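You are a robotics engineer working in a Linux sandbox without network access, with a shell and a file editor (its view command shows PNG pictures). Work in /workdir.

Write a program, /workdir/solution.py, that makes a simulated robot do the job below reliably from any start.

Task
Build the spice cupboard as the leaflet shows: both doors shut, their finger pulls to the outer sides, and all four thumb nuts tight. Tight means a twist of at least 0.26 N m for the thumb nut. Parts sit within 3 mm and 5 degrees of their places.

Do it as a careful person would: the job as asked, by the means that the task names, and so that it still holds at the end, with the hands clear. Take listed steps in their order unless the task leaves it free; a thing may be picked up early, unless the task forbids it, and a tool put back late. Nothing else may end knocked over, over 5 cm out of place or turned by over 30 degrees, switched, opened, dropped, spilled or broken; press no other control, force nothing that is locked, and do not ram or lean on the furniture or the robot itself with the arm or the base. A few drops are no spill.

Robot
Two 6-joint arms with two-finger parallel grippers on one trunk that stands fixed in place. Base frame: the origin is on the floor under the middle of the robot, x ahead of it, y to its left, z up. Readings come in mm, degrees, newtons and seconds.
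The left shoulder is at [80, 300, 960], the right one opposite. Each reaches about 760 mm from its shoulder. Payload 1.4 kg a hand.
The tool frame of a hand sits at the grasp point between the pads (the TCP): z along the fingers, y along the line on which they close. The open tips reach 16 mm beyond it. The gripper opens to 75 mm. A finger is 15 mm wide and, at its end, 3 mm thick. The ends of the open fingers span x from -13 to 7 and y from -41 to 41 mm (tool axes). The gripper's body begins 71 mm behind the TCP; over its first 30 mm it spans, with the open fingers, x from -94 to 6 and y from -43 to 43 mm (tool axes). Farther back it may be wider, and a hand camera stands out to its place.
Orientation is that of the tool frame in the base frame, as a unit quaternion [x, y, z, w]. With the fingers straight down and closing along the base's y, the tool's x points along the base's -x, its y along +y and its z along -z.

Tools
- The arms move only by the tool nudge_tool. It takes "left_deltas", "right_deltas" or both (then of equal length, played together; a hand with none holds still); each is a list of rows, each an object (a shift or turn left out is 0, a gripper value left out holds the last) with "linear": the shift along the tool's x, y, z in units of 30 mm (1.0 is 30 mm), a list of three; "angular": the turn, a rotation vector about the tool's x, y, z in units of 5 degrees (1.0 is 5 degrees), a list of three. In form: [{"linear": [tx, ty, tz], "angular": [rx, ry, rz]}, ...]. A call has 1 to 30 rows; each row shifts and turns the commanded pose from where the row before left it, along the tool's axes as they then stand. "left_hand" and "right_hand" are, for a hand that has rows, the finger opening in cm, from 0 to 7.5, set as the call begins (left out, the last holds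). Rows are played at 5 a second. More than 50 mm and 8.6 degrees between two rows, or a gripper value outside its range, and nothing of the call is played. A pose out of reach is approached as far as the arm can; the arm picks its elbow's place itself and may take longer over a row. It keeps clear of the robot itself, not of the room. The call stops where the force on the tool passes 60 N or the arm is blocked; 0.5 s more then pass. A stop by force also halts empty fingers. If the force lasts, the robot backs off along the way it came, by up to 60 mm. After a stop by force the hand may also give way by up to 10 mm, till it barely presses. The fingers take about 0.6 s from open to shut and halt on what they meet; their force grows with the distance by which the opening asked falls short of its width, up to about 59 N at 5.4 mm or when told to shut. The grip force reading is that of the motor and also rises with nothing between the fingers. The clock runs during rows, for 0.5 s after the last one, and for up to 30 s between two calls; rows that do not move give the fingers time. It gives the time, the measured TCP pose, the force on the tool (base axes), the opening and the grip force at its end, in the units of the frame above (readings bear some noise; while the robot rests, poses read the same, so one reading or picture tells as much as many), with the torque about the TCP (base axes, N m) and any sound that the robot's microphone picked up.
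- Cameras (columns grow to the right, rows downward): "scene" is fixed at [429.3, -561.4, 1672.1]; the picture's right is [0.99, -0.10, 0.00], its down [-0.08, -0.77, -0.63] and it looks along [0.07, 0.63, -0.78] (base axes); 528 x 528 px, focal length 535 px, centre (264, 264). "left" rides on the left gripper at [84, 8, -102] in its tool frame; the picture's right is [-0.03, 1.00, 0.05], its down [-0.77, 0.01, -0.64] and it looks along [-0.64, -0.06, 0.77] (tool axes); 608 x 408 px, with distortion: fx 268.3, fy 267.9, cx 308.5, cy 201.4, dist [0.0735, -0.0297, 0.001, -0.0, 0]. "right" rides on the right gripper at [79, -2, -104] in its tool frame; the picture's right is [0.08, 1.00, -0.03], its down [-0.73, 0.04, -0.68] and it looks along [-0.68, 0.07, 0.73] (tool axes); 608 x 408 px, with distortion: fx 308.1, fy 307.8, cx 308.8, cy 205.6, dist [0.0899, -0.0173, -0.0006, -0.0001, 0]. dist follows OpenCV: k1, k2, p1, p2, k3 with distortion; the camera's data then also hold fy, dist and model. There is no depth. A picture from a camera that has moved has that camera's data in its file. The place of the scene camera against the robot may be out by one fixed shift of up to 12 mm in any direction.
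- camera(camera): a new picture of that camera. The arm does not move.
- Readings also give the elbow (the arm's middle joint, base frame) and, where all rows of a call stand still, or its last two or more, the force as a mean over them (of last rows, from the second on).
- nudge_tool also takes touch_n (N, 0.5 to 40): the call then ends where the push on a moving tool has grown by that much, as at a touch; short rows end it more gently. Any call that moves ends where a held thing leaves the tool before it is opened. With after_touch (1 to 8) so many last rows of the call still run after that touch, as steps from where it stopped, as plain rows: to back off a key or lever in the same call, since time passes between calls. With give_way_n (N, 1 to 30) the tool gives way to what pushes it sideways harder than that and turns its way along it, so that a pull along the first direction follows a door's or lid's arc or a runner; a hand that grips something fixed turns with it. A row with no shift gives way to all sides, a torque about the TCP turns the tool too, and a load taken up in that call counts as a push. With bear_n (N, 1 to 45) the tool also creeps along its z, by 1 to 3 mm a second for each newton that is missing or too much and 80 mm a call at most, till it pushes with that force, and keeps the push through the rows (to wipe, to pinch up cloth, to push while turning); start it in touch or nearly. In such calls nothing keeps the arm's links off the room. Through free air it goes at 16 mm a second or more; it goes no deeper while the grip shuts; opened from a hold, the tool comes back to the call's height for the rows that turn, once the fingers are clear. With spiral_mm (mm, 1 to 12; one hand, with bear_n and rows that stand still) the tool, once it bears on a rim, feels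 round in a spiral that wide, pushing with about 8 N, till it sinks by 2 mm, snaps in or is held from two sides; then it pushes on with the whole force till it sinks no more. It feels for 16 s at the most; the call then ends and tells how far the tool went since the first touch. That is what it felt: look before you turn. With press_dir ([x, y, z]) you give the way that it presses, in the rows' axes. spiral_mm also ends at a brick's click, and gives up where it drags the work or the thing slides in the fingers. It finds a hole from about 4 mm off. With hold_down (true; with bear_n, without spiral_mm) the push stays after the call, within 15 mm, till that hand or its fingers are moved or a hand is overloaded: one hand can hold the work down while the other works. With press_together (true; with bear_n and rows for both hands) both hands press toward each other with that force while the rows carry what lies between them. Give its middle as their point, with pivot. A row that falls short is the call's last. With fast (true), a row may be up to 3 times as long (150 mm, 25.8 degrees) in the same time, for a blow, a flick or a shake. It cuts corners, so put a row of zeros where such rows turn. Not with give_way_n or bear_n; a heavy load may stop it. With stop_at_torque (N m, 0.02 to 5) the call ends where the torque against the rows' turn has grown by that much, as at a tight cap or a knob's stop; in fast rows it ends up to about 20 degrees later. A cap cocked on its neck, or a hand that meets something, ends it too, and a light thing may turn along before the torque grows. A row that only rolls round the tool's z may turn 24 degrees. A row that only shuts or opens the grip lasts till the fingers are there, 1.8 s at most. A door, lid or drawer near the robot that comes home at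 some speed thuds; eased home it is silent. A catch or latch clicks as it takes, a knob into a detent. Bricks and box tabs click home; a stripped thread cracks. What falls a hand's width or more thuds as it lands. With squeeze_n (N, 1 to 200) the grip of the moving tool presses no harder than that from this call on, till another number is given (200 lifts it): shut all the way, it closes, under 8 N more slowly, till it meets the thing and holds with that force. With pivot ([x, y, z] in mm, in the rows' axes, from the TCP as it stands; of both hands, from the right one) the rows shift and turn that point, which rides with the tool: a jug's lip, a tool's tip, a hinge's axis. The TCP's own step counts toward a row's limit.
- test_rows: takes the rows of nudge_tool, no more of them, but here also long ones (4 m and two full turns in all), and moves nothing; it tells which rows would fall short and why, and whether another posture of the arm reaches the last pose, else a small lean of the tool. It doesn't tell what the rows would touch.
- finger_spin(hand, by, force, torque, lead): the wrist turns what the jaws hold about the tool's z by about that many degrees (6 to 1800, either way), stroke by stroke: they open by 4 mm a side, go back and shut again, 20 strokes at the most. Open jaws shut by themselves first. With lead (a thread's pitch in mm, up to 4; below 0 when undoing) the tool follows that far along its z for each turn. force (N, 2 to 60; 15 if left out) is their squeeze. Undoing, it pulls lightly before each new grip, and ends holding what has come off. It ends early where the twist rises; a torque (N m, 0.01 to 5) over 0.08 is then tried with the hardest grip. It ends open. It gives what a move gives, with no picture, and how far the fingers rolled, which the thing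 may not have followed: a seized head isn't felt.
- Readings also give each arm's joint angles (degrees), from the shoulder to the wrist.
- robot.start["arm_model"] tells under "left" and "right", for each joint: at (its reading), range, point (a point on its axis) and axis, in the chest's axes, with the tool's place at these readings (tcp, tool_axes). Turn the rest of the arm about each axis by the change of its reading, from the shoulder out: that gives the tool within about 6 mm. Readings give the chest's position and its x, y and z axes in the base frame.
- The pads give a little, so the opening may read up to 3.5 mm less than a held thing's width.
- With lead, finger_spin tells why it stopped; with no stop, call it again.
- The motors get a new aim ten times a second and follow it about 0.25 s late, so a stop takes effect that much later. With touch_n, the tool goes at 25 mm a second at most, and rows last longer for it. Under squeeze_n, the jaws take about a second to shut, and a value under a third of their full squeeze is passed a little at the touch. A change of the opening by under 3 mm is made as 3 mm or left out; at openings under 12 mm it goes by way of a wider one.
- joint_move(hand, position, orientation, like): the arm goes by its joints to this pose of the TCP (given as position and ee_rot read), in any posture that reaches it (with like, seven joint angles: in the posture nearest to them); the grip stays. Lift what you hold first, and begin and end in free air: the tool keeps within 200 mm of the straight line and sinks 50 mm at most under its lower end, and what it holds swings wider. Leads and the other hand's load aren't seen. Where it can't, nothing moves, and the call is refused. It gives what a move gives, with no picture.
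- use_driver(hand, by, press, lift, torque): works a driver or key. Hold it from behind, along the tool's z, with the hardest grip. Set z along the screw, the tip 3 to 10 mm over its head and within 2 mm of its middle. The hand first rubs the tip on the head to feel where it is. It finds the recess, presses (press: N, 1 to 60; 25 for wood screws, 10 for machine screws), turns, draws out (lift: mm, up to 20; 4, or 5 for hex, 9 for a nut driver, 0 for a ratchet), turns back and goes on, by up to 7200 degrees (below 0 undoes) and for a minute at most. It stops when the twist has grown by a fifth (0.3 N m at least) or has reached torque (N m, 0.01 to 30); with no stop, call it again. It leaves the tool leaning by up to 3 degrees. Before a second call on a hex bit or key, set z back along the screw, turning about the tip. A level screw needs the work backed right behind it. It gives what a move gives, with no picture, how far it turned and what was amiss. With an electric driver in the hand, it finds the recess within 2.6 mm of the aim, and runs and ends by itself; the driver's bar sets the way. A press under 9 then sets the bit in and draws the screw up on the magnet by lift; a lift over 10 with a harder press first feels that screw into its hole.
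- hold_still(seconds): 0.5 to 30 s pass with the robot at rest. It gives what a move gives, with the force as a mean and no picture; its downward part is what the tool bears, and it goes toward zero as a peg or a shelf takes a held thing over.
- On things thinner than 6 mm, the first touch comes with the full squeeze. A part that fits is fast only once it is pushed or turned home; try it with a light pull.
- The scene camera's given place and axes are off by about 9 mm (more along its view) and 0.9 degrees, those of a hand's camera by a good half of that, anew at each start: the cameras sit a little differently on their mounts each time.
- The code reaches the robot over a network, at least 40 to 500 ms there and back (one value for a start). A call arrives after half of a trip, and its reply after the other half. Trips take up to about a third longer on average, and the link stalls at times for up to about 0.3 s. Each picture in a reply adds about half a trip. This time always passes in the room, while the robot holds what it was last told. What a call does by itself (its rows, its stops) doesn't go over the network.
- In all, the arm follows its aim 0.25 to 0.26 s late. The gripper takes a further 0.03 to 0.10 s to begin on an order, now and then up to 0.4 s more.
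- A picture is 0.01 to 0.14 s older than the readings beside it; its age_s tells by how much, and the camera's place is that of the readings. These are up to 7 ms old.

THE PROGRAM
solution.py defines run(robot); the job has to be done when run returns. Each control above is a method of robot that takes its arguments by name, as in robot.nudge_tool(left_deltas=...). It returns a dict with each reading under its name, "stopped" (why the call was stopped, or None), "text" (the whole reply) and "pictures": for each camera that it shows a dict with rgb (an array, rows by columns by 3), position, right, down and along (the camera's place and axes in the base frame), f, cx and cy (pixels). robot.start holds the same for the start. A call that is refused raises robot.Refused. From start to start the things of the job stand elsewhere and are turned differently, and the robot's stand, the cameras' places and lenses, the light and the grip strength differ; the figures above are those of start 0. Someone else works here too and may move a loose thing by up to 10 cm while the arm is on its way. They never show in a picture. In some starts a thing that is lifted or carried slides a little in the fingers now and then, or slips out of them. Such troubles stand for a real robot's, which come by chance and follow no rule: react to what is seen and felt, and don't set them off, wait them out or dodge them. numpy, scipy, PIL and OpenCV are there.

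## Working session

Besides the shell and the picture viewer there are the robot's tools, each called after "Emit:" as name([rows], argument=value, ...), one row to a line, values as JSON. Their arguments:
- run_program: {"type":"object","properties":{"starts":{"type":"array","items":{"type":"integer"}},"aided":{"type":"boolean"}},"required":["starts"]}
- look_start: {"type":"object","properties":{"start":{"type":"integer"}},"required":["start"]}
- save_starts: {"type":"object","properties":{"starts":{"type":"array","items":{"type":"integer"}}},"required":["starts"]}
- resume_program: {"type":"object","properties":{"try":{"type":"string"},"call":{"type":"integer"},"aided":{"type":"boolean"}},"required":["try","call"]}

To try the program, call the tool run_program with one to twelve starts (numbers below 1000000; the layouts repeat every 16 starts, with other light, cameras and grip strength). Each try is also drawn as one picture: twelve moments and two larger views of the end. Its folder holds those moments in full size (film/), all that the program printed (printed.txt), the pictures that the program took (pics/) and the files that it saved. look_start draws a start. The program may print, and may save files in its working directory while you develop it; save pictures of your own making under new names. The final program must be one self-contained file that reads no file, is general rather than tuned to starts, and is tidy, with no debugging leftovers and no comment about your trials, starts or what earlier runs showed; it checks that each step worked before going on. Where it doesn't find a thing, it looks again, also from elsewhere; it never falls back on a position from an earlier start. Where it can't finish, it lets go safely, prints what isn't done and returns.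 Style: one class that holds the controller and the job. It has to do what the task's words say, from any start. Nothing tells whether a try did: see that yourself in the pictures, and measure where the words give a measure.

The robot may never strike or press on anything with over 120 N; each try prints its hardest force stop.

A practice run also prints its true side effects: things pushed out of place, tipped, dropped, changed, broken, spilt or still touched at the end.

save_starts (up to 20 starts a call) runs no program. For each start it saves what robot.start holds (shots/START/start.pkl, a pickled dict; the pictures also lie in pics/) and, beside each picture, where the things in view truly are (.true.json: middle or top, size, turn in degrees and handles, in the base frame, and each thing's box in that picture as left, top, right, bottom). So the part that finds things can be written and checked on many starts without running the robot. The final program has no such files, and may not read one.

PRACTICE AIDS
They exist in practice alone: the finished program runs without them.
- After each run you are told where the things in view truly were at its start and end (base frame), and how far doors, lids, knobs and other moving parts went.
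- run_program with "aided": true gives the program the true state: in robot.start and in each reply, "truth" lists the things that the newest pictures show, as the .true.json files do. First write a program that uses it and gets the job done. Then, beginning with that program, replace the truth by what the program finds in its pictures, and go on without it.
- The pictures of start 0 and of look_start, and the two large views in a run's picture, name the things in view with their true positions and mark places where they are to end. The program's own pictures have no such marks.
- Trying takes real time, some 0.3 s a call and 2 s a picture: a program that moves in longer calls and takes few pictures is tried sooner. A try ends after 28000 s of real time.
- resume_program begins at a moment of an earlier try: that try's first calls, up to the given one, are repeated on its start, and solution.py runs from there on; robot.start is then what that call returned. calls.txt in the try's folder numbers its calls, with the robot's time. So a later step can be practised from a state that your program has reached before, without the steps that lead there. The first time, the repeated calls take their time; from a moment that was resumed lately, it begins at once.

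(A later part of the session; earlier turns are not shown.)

View /workdir/v/a.png

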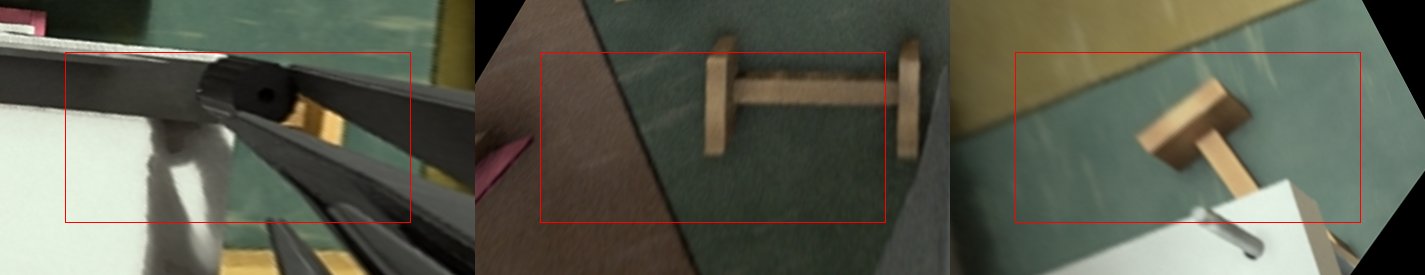

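```bash
cd /workdir && wc -l src/* && cat src/00_head* src/05_shapes* src/07_holds*
```

```text
  151 src/00_head.py
  213 src/05_shapes.py
   80 src/07_holds.py
  190 src/10_state.py
  241 src/20_vision.py
  339 src/25_find.py
  208 src/30_motion.py
  149 src/40_plan.py
  281 src/50_job.py
 1852 total
"""Builds the spice cupboard with two soft arms.

All parts are tracked by matching the edges of their models to the pictures. One Kalman filter
holds their poses together with the errors of both arms and of all cameras. A planner picks hand,
grasp and, where needed, a place to set a part down in between. Lengths are in mm, angles in rad.
"""
import itertools
from types import SimpleNamespace as Record

import cv2
import numpy as np
from scipy.sparse.csgraph import dijkstra
from scipy.spatial import ConvexHull
from scipy.spatial.transform import Rotation

DEG = np.pi / 180
UP = np.array([0.0, 0.0, 1.0])
SIDE = {"left": 1.0, "right": -1.0}
OTHER = {"left": "right", "right": "left"}


# ---------------------------------------------------------------- rigid motions

def turn(axis, angle):
    angle = np.asarray(angle, float)
    T = np.tile(np.eye(4), angle.shape + (1, 1))
    i, j = (axis + 1) % 3, (axis + 2) % 3
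    T[..., i, i] = T[..., j, j] = np.cos(angle)
    T[..., j, i] = np.sin(angle)
    T[..., i, j] = -T[..., j, i]
    return T


def shift(x, y, z):
    x, y, z = np.broadcast_arrays(x, y, z)
    T = np.tile(np.eye(4), x.shape + (1, 1))
    T[..., 0, 3], T[..., 1, 3], T[..., 2, 3] = x, y, z
    return T


def inverse(T):
    out = np.array(T)
    out[..., :3, :3] = np.swapaxes(T[..., :3, :3], -1, -2)
    out[..., :3, 3:] = -out[..., :3, :3] @ T[..., :3, 3:]
    return out


def carry(T, points):
    """The points (n, 3) moved by one or many poses."""
    return np.asarray(points) @ np.swapaxes(T[..., :3, :3], -1, -2) + T[..., None, :3, 3]


def motion(six):
    """A pose from a shift and a rotation vector."""
    T = shift(*six[:3])
    T[:3, :3] = cv2.Rodrigues(np.array(six[3:], float))[0]
    return T


def six_of(T):
    return np.r_[T[:3, 3], Rotation.from_matrix(T[:3, :3]).as_rotvec()]


def twists(T):
    """Columns: the world twists of small shifts along and turns about a frame's axes."""
    R = T[:3, :3]
    x, y, z = T[:3, 3]
    out = np.zeros((6, 6))
    out[:3, :3] = out[3:, 3:] = R
    out[:3, 3:] = np.array([[0, -z, y], [z, 0, -x], [-y, x, 0]]) @ R
    return out


def unit(v):
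    return v / (np.linalg.norm(v, axis=-1, keepdims=True) + 1e-12)


def heading(T):
    return np.arctan2(T[1, 0] - T[0, 1], T[0, 0] + T[1, 1])


# ---------------------------------------------------------------- the arm

UPPER_ARM, FOREARM, ELBOW_BEND, WRIST, HAND, CRANK = 264.0, 252.24, 13.76 * DEG, 74.0, 166.3, 44.0
JOINT_LOW = np.array([-100, -65, 29, -84, -76, -114]) * DEG
JOINT_HIGH = np.array([100, 110, 160, 85, 76, 114]) * DEG
JOINT_SPARE = np.array([5, 5, 9, 4, 8, 5]) * DEG
SHAKE = np.outer(np.linspace(1, 0, 12) * (-1) ** np.arange(12), [0.35, 0.5, -0.5, 0.4, 0.4, 0.4]) * DEG
LEVERS = np.array([500, 450, 350, 260, 200, 130])
UPRIGHT = np.array([0, 0, 80, 70, 0, 0]) * DEG
FINGERS_DOWN = np.diag([-1.0, 1.0, -1.0, 1.0])
JOINT_AXES = (2, 1, 1, 1, 0, 2)
# How far the joints lie from their readings. The trim moves the tool as a shifted and turned shoulder would.
WOBBLE = np.array([0.05, 0.04, 0.04, 0.08, 0.08, 0.08]) * DEG
OFFSET = np.array([2, 0.5, 0.4, 2.5, 2.5, 2.5]) * DEG
SAG = np.array([0, 0.52, 0.2, 0.47, 0.53, 0]) * DEG
PLAY = np.array([0.1, 0, 0, 0.06, 0.08, 0.05]) * DEG
TRIM, TRIM_LIMIT = np.array([12, 5, 4, 0.3 * DEG, 1.2 * DEG, 2.2 * DEG]), 8 * DEG


def shoulder(hand):
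    return np.array([60.0, 300.0 * SIDE[hand], 960.0])


def links(hand, q):
    """The frames of the six joints and of the tool."""
    offsets = (shoulder(hand), (20, 0, 0), (0, 0, UPPER_ARM), (0, 0, FOREARM), (0, 0, -WRIST), (0, 0, 0))
    zeros = (0, 0, -ELBOW_BEND, ELBOW_BEND - np.pi, 0, 0)
    frames = [np.eye(4)]
    for j in range(6):
        frames.append(frames[-1] @ shift(*offsets[j]) @ turn(JOINT_AXES[j], q[..., j] + zeros[j]))
    return np.array(frames[1:] + [frames[-1] @ shift(-CRANK, 0, -HAND) @ FINGERS_DOWN])


def forward(hand, q):
    return links(hand, np.asarray(q))[-1]


def backward(hand, T):
    """Joint angles for tool poses. Beyond reach the elbow comes out below its range."""
    z, x = T[..., :3, 2], T[..., :3, 0]
    w = T[..., :3, 3] - HAND * z - CRANK * x - shoulder(hand)
    swing = np.arctan2(w[..., 1], w[..., 0])
    c, s = np.cos(swing), np.sin(swing)
    aside = np.arcsin(np.clip(c * z[..., 1] - s * z[..., 0], -1, 1))
    pitch = np.arctan2(c * z[..., 0] + s * z[..., 1], -z[..., 2])
    out = np.hypot(w[..., 0], w[..., 1]) - 20 - WRIST * np.sin(pitch)
    up = w[..., 2] + WRIST * np.cos(pitch)
    cosine = (out ** 2 + up ** 2 - UPPER_ARM ** 2 - FOREARM ** 2) / (2 * UPPER_ARM * FOREARM)
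    elbow = np.arccos(np.clip(cosine, -1, 1))
    lift = np.arctan2(out, up) - np.arctan2(FOREARM * np.sin(elbow), UPPER_ARM + FOREARM * np.cos(elbow))
    wrist = (turn(2, swing) @ turn(1, -pitch) @ turn(0, aside))[..., :3, :3]
    roll = np.arctan2(-(wrist[..., 1] * x).sum(-1), -(wrist[..., 0] * x).sum(-1))
    elbow = elbow + ELBOW_BEND
    return np.stack([swing, lift, elbow, np.pi - pitch - lift - elbow, aside, roll], -1)


def effort(a, b):
    """About how far the arm moves between two postures."""
    return np.linalg.norm(np.subtract(a, b) * LEVERS, axis=-1)


def joint_room(q):
    return np.minimum(q - JOINT_LOW, JOINT_HIGH - q).min(-1)


def joint_twists(frames):
    axes = np.stack([T[..., :3, a] for T, a in zip(frames, JOINT_AXES)], -1)
    return np.concatenate([np.cross(np.stack(frames[:6, ..., :3, 3], -1), axes, axis=-2), axes], -2)


# ---------------------------------------------------------------- shapes

PLANES = 8


def box(x, y, z):
    """A box from three ranges; a single number stands for a range about zero."""
    return np.array([sorted(r) if np.ndim(r) else (-r, r) for r in (x, y, z)], float).T


def box_planes(b):
    """A convex solid is a set of planes (normal, offset); inside, all of them give less than 0."""
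    planes = np.c_[np.r_[-np.eye(3), np.eye(3)], np.r_[b[0], -b[1]]]
    return np.resize(planes, (PLANES, 4))


def box_corners(b):
    return np.array(list(itertools.product(*b.T)))


def block(b, pose):
    return box_planes(b) @ inverse(pose), carry(pose, box_corners(b))


def beads(b, radius, spacing):
    """Balls (middle, radius) that line a box from inside."""
    inset = np.minimum(radius, (b[1] - b[0]) / 2)
    low, high = b[0] + inset, b[1] - inset
    points = np.array(list(itertools.product(*map(np.linspace, low, high, 1 + np.ceil((high - low) / spacing).astype(int)))))
    points = points[((points == low) | (points == high)).any(1)]
    return np.c_[points, np.full(len(points), radius)]


def hull_planes(points):
    return np.resize(np.unique(ConvexHull(points).equations.round(5), axis=0), (PLANES, 4))


def depth_in(solids, points):
    """How deep each point lies in any of the solids; outside, about minus its distance."""
    heights = solids[..., :3].astype(np.float32) @ points.T.astype(np.float32) + solids[..., 3:].astype(np.float32)
    return -heights.max(1).min(0)


def line(a, b, radius=0.0, step=6.0):
    """An edge as rows of middle, direction, half length and, for a cylinder's side, its radius."""
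    a, b = np.array(a, float), np.array(b, float)
    length = np.linalg.norm(b - a)
    n = int(np.clip(round(length / step), 1, 8 + length / 20))
    middles = a + np.outer((np.arange(n) + 0.5) / n, b - a)
    return np.c_[middles, np.tile(np.r_[unit(b - a), length / n / 2, radius], (n, 1))]


def ring(centre, radius, axis=2):
    n = 8 if radius < 6 else 16
    T = shift(*centre) @ turn(axis, np.arange(n) * 2 * np.pi / n)
    out, along = T[:, :3, (axis + 1) % 3], T[:, :3, (axis + 2) % 3]
    return np.c_[T[:, :3, 3] + radius * out, along, np.full(n, radius * 2 / n), np.zeros(n)]


def box_edges(b):
    for axis in range(3):
        for i, j in itertools.product((0, 1), repeat=2):
            ends = b.copy()
            ends[:, (axis + 1) % 3], ends[:, (axis + 2) % 3] = b[i, (axis + 1) % 3], b[j, (axis + 2) % 3]
            yield axis, line(*ends)


def creases(boxes):
    """The edges of a union of boxes."""
    boxes = np.array(boxes)
    for b in boxes:
        for axis, edge in box_edges(b):
            around = np.roll([[0, 1, 1], [0, 1, -1], [0, -1, -1], [0, -1, 1]], axis, 1)
            probes = (edge[:, None, :3] + 0.05 * around)[:, :, None]
            filled = ((probes > boxes[:, 0]) & (probes < boxes[:, 1])).all(-1).any(-1)
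            if (filled.sum(1) % 2).any():
                yield edge[filled.sum(1) % 2 == 1]


def model(edges, solids, bulk, scaled=1.0, **more):
    """Edges for matching, solids that hide things, and coarser boxes to keep clear of."""
    bounds = np.array([np.min(bulk, (0, 1)), np.max(bulk, (0, 1))])
    return Record(edges=np.concatenate(edges), labels=np.repeat(np.arange(len(edges)), [len(e) for e in edges]),
                  solids=np.array(solids), bulk=np.array(bulk), bounds=bounds, middle=bounds.mean(0),
                  radius=np.linalg.norm(bounds[1] - bounds[0]) / 2, scaled=scaled, **more)


def shape(boxes=(), cylinders=(), rings=(), bulk=None, colour=None, scaled=1.0):
    edges = list(creases(boxes)) + [ring(*r) for r in rings]
    solids = [box_planes(b) for b in boxes]
    for x, y, low, high, r in cylinders:
        edges += [line((x, y, low), (x, y, high), side * r) for side in (1, -1)] + [ring((x, y, high), r)]
        for angle in np.arange(4 if r > 6 else 1) * np.pi / 4:
            slab = box(0.92 * r, (0.38 if r > 6 else 0.92) * r, (low, high))
            solids.append(box_planes(slab) @ inverse(shift(x, y, 0) @ turn(2, angle)))
    return model(edges, solids, bulk or boxes, scaled, colour=colour)


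def both(make):
    return [make(1), make(-1)]


def corners(make):
    return [make(a, b) for a in (1, -1) for b in (1, -1)]


# Each part is drawn as it sits in the cupboard (x to the back, y to the left), with its origin
# underneath. All sizes are scaled by one factor, which is measured.
ROD_X, ROD_Y, ROD_TOP = 50.0, 120.0, 161.5
BASE_TOP, SEAT, POST, PLANK, BOARD, SHEET, NUT, DOOR = 26.0, 3.5, 137.6, 62.0, 10.0, 3.0, 12.0, 130.35
RACK_FLOOR, RACK_TOP = 6.0, 22.0
SHAPES = {
    "base": shape(
        [box(68, 138, (-16, -SEAT)), box(68, 107.5, (-SEAT, 0))]
        + both(lambda b: box(68, (132.5 * b, 138 * b), (-SEAT, 0)))
        + both(lambda b: box(37.5, (107.5 * b, 132.5 * b), (-SEAT, 0)))
        + corners(lambda a, b: box((62.5 * a, 68 * a), (107.5 * b, 132.5 * b), (-SEAT, 0))),
        corners(lambda a, b: (ROD_X * a, ROD_Y * b, -SEAT, ROD_TOP, 2.6)),
        bulk=[box(68, 138, (-BASE_TOP, 0)), box(86, 156, (-BASE_TOP, -6))]
        + corners(lambda a, b: box(3, 3, (0, ROD_TOP)) + (ROD_X * a, ROD_Y * b, 0))),
    "post": shape([box(7, 7, (0, POST))] + corners(lambda a, b: box((5.7 * a, 12 * a), (5.7 * b, 12 * b), (0, POST))),
                  rings=[((0, 0, POST), 3.5), ((0, 0, 0), 3.5)], bulk=[box(12, 12, (0, POST))]),
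    "long plank": shape([box(5, 112.5, (0, PLANK))]),
    "short plank": shape([box(5, 42.5, (0, PLANK))]),
    "track": shape([box(5.1, 112.5, (0, SHEET)), box(0.6, 107.5, (SHEET, 11))]
                   + both(lambda a: box((5.8 * a, 8.3 * a), 107.5, (0, 12))), bulk=[box(8.3, 107.5, (0, 12))]),
    "shelf": shape([box(37.5, 125.3, (0, BOARD)), box((37.5, 55), 107.7, (0, BOARD)),
                    box((-37.5, -32.5), 100, (BOARD, 25.7))], colour=("blue", (-35, 90, 23))),
    "door": shape([box(2, 58.75, (0, DOOR))], rings=corners(lambda a, b: ((2 * a, 36, 65), 10.55 + 1.85 * b, 0)),
                  colour=("pink", (0, 50, DOOR - 5))),
    "top": shape([box(68.4, 138.4, (0, BOARD)), box((-66.5, -61.6), 80, (BOARD, 25.8))],
                 rings=corners(lambda a, b: ((ROD_X * a, ROD_Y * b, BOARD), 3.5)), colour=("blue", (-64, 70, 23))),
    "rail": shape([box(13.5, 134.4, (0, SHEET)), box((10.5, 13.5), 80.4, (SHEET, 28))],
                  rings=both(lambda b: ((-1.5, ROD_Y * b, SHEET), 3.5))),
    "nut": shape(cylinders=[(0, 0, 0, NUT, 12.5)], rings=[((0, 0, NUT), 3), ((0, 0, 0), 12.5)],
                 bulk=[box(12, 12, (0, NUT))], colour=("dark", (6, 7, NUT))),
    "leaflet": shape([box((0, 1), 188, (0, 274))], bulk=[box((-4, 30), 198, (0, 284))], scaled=0.0),
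    "plank rack": shape([box(35, 125, (0, RACK_TOP))]),
    "long rack": shape([box(42, 80, (0, RACK_TOP))]),
    "post rack": shape([box(60, 117.5, (0, RACK_TOP))]),
}
# What the slots of each rack are cut for, and how it stands there.
SLOTS = {
    "plank rack": [("short plank", shift(0, y, RACK_FLOOR) @ turn(2, np.pi / 2)) for y in (-105, -63, -21, 21)]
    + [("door", shift(0, y, RACK_FLOOR) @ turn(2, np.pi / 2) @ turn(1, 2.8 * DEG)) for y in (63, 105)],
    "long rack": [("long plank", shift(x, 0, RACK_FLOOR)) for x in (-22, 22)],
    "post rack": [("post", shift(32.3, y, RACK_FLOOR)) for y in (-87, -29, 29, 87)],
}
# How many turns about the upright leave a thing the same.
SYMMETRY = {"post": 4, "long plank": 2, "short plank": 2, "track": 2, "long rack": 2, "nut": 24}


def filled_rack(kind):
    """One model of a rack with all that stands in it."""
    edges, solids = [SHAPES[kind].edges], [SHAPES[kind].solids]
    for part, T in SLOTS[kind]:
        form = SHAPES[part]
        moved = np.c_[carry(T, form.edges[:, :3]), form.edges[:, 3:6] @ T[:3, :3].T, form.edges[:, 6:]]
        edges += [moved[form.labels == label] for label in np.unique(form.labels)]
        solids.append(form.solids @ inverse(T))
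    return model(edges, np.concatenate(solids), SHAPES[kind].bulk, colour=None)


SHAPES.update({"full " + kind: filled_rack(kind) for kind in SLOTS})

# The gripper in the tool frame. A finger is drawn with its pad at y = 0 and its back toward +y.
FINGER = np.array([(7, 0, 16), (-8, 0, 16), (7, 3, 16), (-8, 3, 16),
                   (7, 0, -62), (-80, 0, -62), (7, 28, -62), (-80, 28, -62)], float)
FINGER_PLANES = hull_planes(FINGER)
FINGER_EDGES = np.array([[(6, 3.15, 13), (6, 7.4, -11)], [(6, 10.15, -18), (6, 20.2, -42)], [(6, 0.6, 15), (6, 2, 15)]])
for side_name, side in SIDE.items():
    SHAPES[side_name + " finger"] = model([line(*ends, step=4.0) for ends in FINGER_EDGES * (1, side, 1)],
                                          [], [box(6, 3, 16)], scaled=0.0)


def finger_beads():
    """Points on a finger, each with the distance that it is to keep from things."""
    rows = []
    for z in (16, 11, 5, -2, -10, -18, -26, -34, -42, -50, -58, -66):
        back = np.interp(-z, (-16, -8, 28, 42, 50, 60), (-8, -13, -44, -62, -85, -94))
        thick = np.interp(-z, (-16, 11, 18, 50, 60), (2.8, 7.4, 10.2, 23.5, 27))
        for x in np.linspace(6.5, back, 2 + int(-back / (9 if z > -30 else 13))):
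            rows += [(x, 0, z, 1.2), (x, thick, z, 1.2 + (16 - z) / 40)]
        if thick > 12:
            rows += [(x, thick / 2, z, 3) for x in (6.5, back)]
    return np.array(rows)


FINGER_BEADS = finger_beads()
PALM = box((-95, 8), 44, (-98, -70))
CAMERA_BOX = box(21, 21, (-32, 2))
HAND_BOXES = [PALM, box((-76, -12), 32, (-200, -98)), box((-12, 80), 12, (-134, -114))]
ARM_BOXES = [(1, box(38, 38, (-40, 300))), (2, box((-75, 30), 38, (-30, 280))), (3, box((-30, 85), 35, (-105, 30)))]
CAMERA_BEADS = beads(CAMERA_BOX, 5, 14) + (0, 0, 0, 4)
HAND_BEADS = np.concatenate([beads(b, r, s) for b, r, s in zip(HAND_BOXES + [box((-95, 8), 6, (-69, -57))],
                                                                (6, 16, 10, 6), (16, 30, 16, 12))]) + (0, 0, 0, 3)
ARM_BEADS = [(j, beads(b, 20, 45) + (0, 0, 0, 6)) for j, b in ARM_BOXES[1:]]
TRUNK = ([box((-200, 170), 435, (840, 897)), box((-200, 100), 150, (0, 860)), box(55, 55, (860, 1400))]
         + both(lambda b: box((10, 115), (250 * b, 350 * b), (890, 1000))))
BENCH_GUESS = 730.0
DIRECTIONS = 12
CELL = 2.5
FOUND = 0.58
AJAR = 6.0
WHOLE_BENCH = (-300, 340), 620
REGIONS = {"nut": ((-280, 50), (-520, -120))}
RESTING = {"flat": (0, (2, 4, 0.7, 0.3, 0.3, 1.5)), "top": (18, (5, 5, 6, 3, 3, 3)), "nut": (RACK_TOP, (1.5, 1.5, 0.7, 0.3, 0.3, 0))}
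SURVEY_SPOTS = {"left": [(0, 0), (0, 0), (0, 60), (-150, 60), (-130, 330), (-50, 450), (110, 430), (110, 270)],
                "right": [(0, 0), (0, 0), (0, -60), (-150, -30), (-110, -300), (60, -370), (60, -250)]}
SEARCH_SPOTS = [(-170, 0), (60, 330), (-130, -330), (-150, 330), (110, -350), (230, 330), (0, 0)]
LIES = {"track": 1, "rail": 1, "plank rack": 1, "long rack": 1, "top": -1, "nut": -1, "post rack": -1}
RACK_PLAY = {"post": (0.7, 0.7, 0.4, 0.5, 0.5, 2), "door": (0.7, 3, 0.4, 0.2, 2, 1),
             "short plank": (0.7, 4, 0.4, 0.2, 0.7, 0.7), "long plank": (0.7, 4, 0.4, 0.2, 0.7, 0.7)}


# ---------------------------------------------------------------- how parts are held and where they go

def spread(limit, step):
    return np.arange(-limit, limit + 1, step)


def hold(edge, depth, width, offsets=(0,), tilts=spread(60, 10), sides=(0, np.pi), past=0.0, leans=(0, 0), cost=0.0, fits=True):
    """Pinches along x over an edge that runs along y, at several offsets along it and tilts in its plane.

    Where the part lies loose, the fingers may lean across the edge; it turns as they shut.
    """
    pinch = np.array([[0, 1, 0, 0], [1, 0, 0, 0], [0, 0, -1, 8.5 - past], [0, 0, 0, 1.0]])
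    return [dict(foot=edge @ shift(0, offset, -depth), depth=depth, width=width, leans=leans, fits=fits,
                 rest=shift(0, 0, 7.5 * (np.cos(tilt) + abs(np.sin(tilt)))) @ turn(2, side) @ turn(0, tilt) @ pinch,
                 cost=cost + (offset / 80) ** 2 + 0.5 * tilt ** 2)
            for side in sides for offset in offsets for tilt in np.multiply(tilts, DEG)]


def plank_holds(half, depths, offsets):
    over = [hold(shift(0, 0, PLANK), depth, 10, offsets, sides=(0,), cost=k) for k, depth in enumerate(depths)]
    return (sum(over, []) + hold(shift(0, half, 31) @ turn(0, -np.pi / 2), 20, 10, (0,), FEW_TILTS, fits=False, cost=half / 60)
            + hold(shift(5, 0, 31) @ SIDEWAYS, 8.5, PLANK, offsets[2:-2], spread(45, 15), cost=0.7))


def board_holds(back, half):
    edges = both(lambda b: shift(0, half * b, 5) @ turn(2, b * np.pi / 2)) + [shift(back, y, 5) for y in (-60, 0, 60)]
    return sum((hold(edge @ SIDEWAYS, 28, BOARD, tilts=FEW_TILTS, fits=False, cost=1.0) for edge in edges), [])


SIDEWAYS = turn(1, np.pi / 2)
FEW_TILTS = spread(60, 20)
HOLDS = {
    "post": sum((hold(shift(0, 0, POST), depth, 24, (0,), np.r_[-90:-20:10, 30:100:10], (0,), past=8.5) for depth in (26, 50, 80)), []),
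    "long plank": plank_holds(112.5, (24,), spread(90, 30)),
    "short plank": plank_holds(42.5, (16, 10), spread(36, 12)),
    "track": hold(shift(0, 0, 12), 9.5, 16.6, spread(90, 30), sides=(0,), leans=(-12, 12))
    + hold(shift(7.05, 0, 12), 9.5, 2.5, spread(60, 30), spread(20, 10), leans=(42, 54), fits=False),
    "shelf": hold(shift(-35, 0, 26), 13, 5, spread(81, 27), leans=(-18, 18)) + board_holds(55, 125),
    "door": hold(shift(0, 0, DOOR), 22, 4, spread(45, 15))
    + sum(both(lambda b: hold(shift(0, 58.75 * b, 65) @ turn(0, -b * np.pi / 2), 22, 4, (-35, 35), FEW_TILTS, fits=False)), []),
    "top": hold(shift(-64, 0, 26), 13, 5, spread(66, 22), leans=(-42, 42)) + board_holds(68, 138),
    "rail": hold(shift(12, 0, 28), 21, SHEET, spread(66, 22), leans=(-48, 48))
    + hold(shift(-13.5, 0, 1.5) @ inverse(SIDEWAYS), 18, SHEET, spread(90, 45), FEW_TILTS, fits=False, cost=0.5),
    "nut": hold(shift(0, 0, NUT), 9.5, 25, tilts=spread(80, 10), sides=(0,)),
}
POST_TOP = POST - SEAT


def fitting(entry, points, slide=0.0, lean=0, lean_cost=10.0):
    """The height at which a part engages, the points that do, how far it may slide home and how far lean."""
    return Record(entry=entry, points=np.array(points, float), slide=slide, lean=lean, lean_cost=lean_cost)


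FITS = {
    "post": fitting(ROD_TOP, [(0, 0, 0)], 70),
    "long plank": fitting(POST_TOP, both(lambda b: (0, 112 * b, 0)), POST_TOP, 6, 25),
    "short plank": fitting(POST_TOP, both(lambda b: (0, 42 * b, 0)), POST_TOP, 6, 25),
    "track": fitting(POST_TOP, both(lambda b: (0, 112 * b, 0)), 15, 30, 6),
    "shelf": fitting(POST_TOP, both(lambda b: (0, 120 * b, 0)), 0, 12, 25),
    "door": fitting(12, both(lambda b: (0, 58 * b, 0))),
    "top": fitting(ROD_TOP, corners(lambda a, b: (ROD_X * a, ROD_Y * b, 0)), 20, 6, 35),
    "rail": fitting(ROD_TOP, both(lambda b: (-1.5, ROD_Y * b, 0)), 10, 24, 16),
    "nut": fitting(ROD_TOP, [(0, 0, 0)]),
}


def walls(z):
    return [("long plank", shift(ROD_X, 0, z))] + both(lambda b: ("short plank", shift(0, -ROD_Y * b, z) @ turn(2, np.pi / 2)))


STEPS = (corners(lambda a, b: ("post", shift(ROD_X * a, ROD_Y * b, -SEAT)))
         + walls(0) + [("track", shift(-ROD_X, 0, 0)), ("shelf", shift(0, 0, PLANK))] + walls(PLANK + BOARD)
         + both(lambda b: ("door", shift(3.2 * b - ROD_X, -54 * b, SHEET) @ turn(2, np.pi * (b > 0))))
         + [("top", shift(0, 0, POST_TOP)), ("rail", shift(ROD_X + 1.5, 0, POST_TOP + BOARD))]
         + corners(lambda a, b: ("nut", shift(ROD_X * a, ROD_Y * b, ROD_TOP - 11.5))))
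SLIP = (2.5, 0.1, 2.5, 0.2, 3, 0.2)
PASS_COST = 2.0
DOOR_AJAR = 10.0
```

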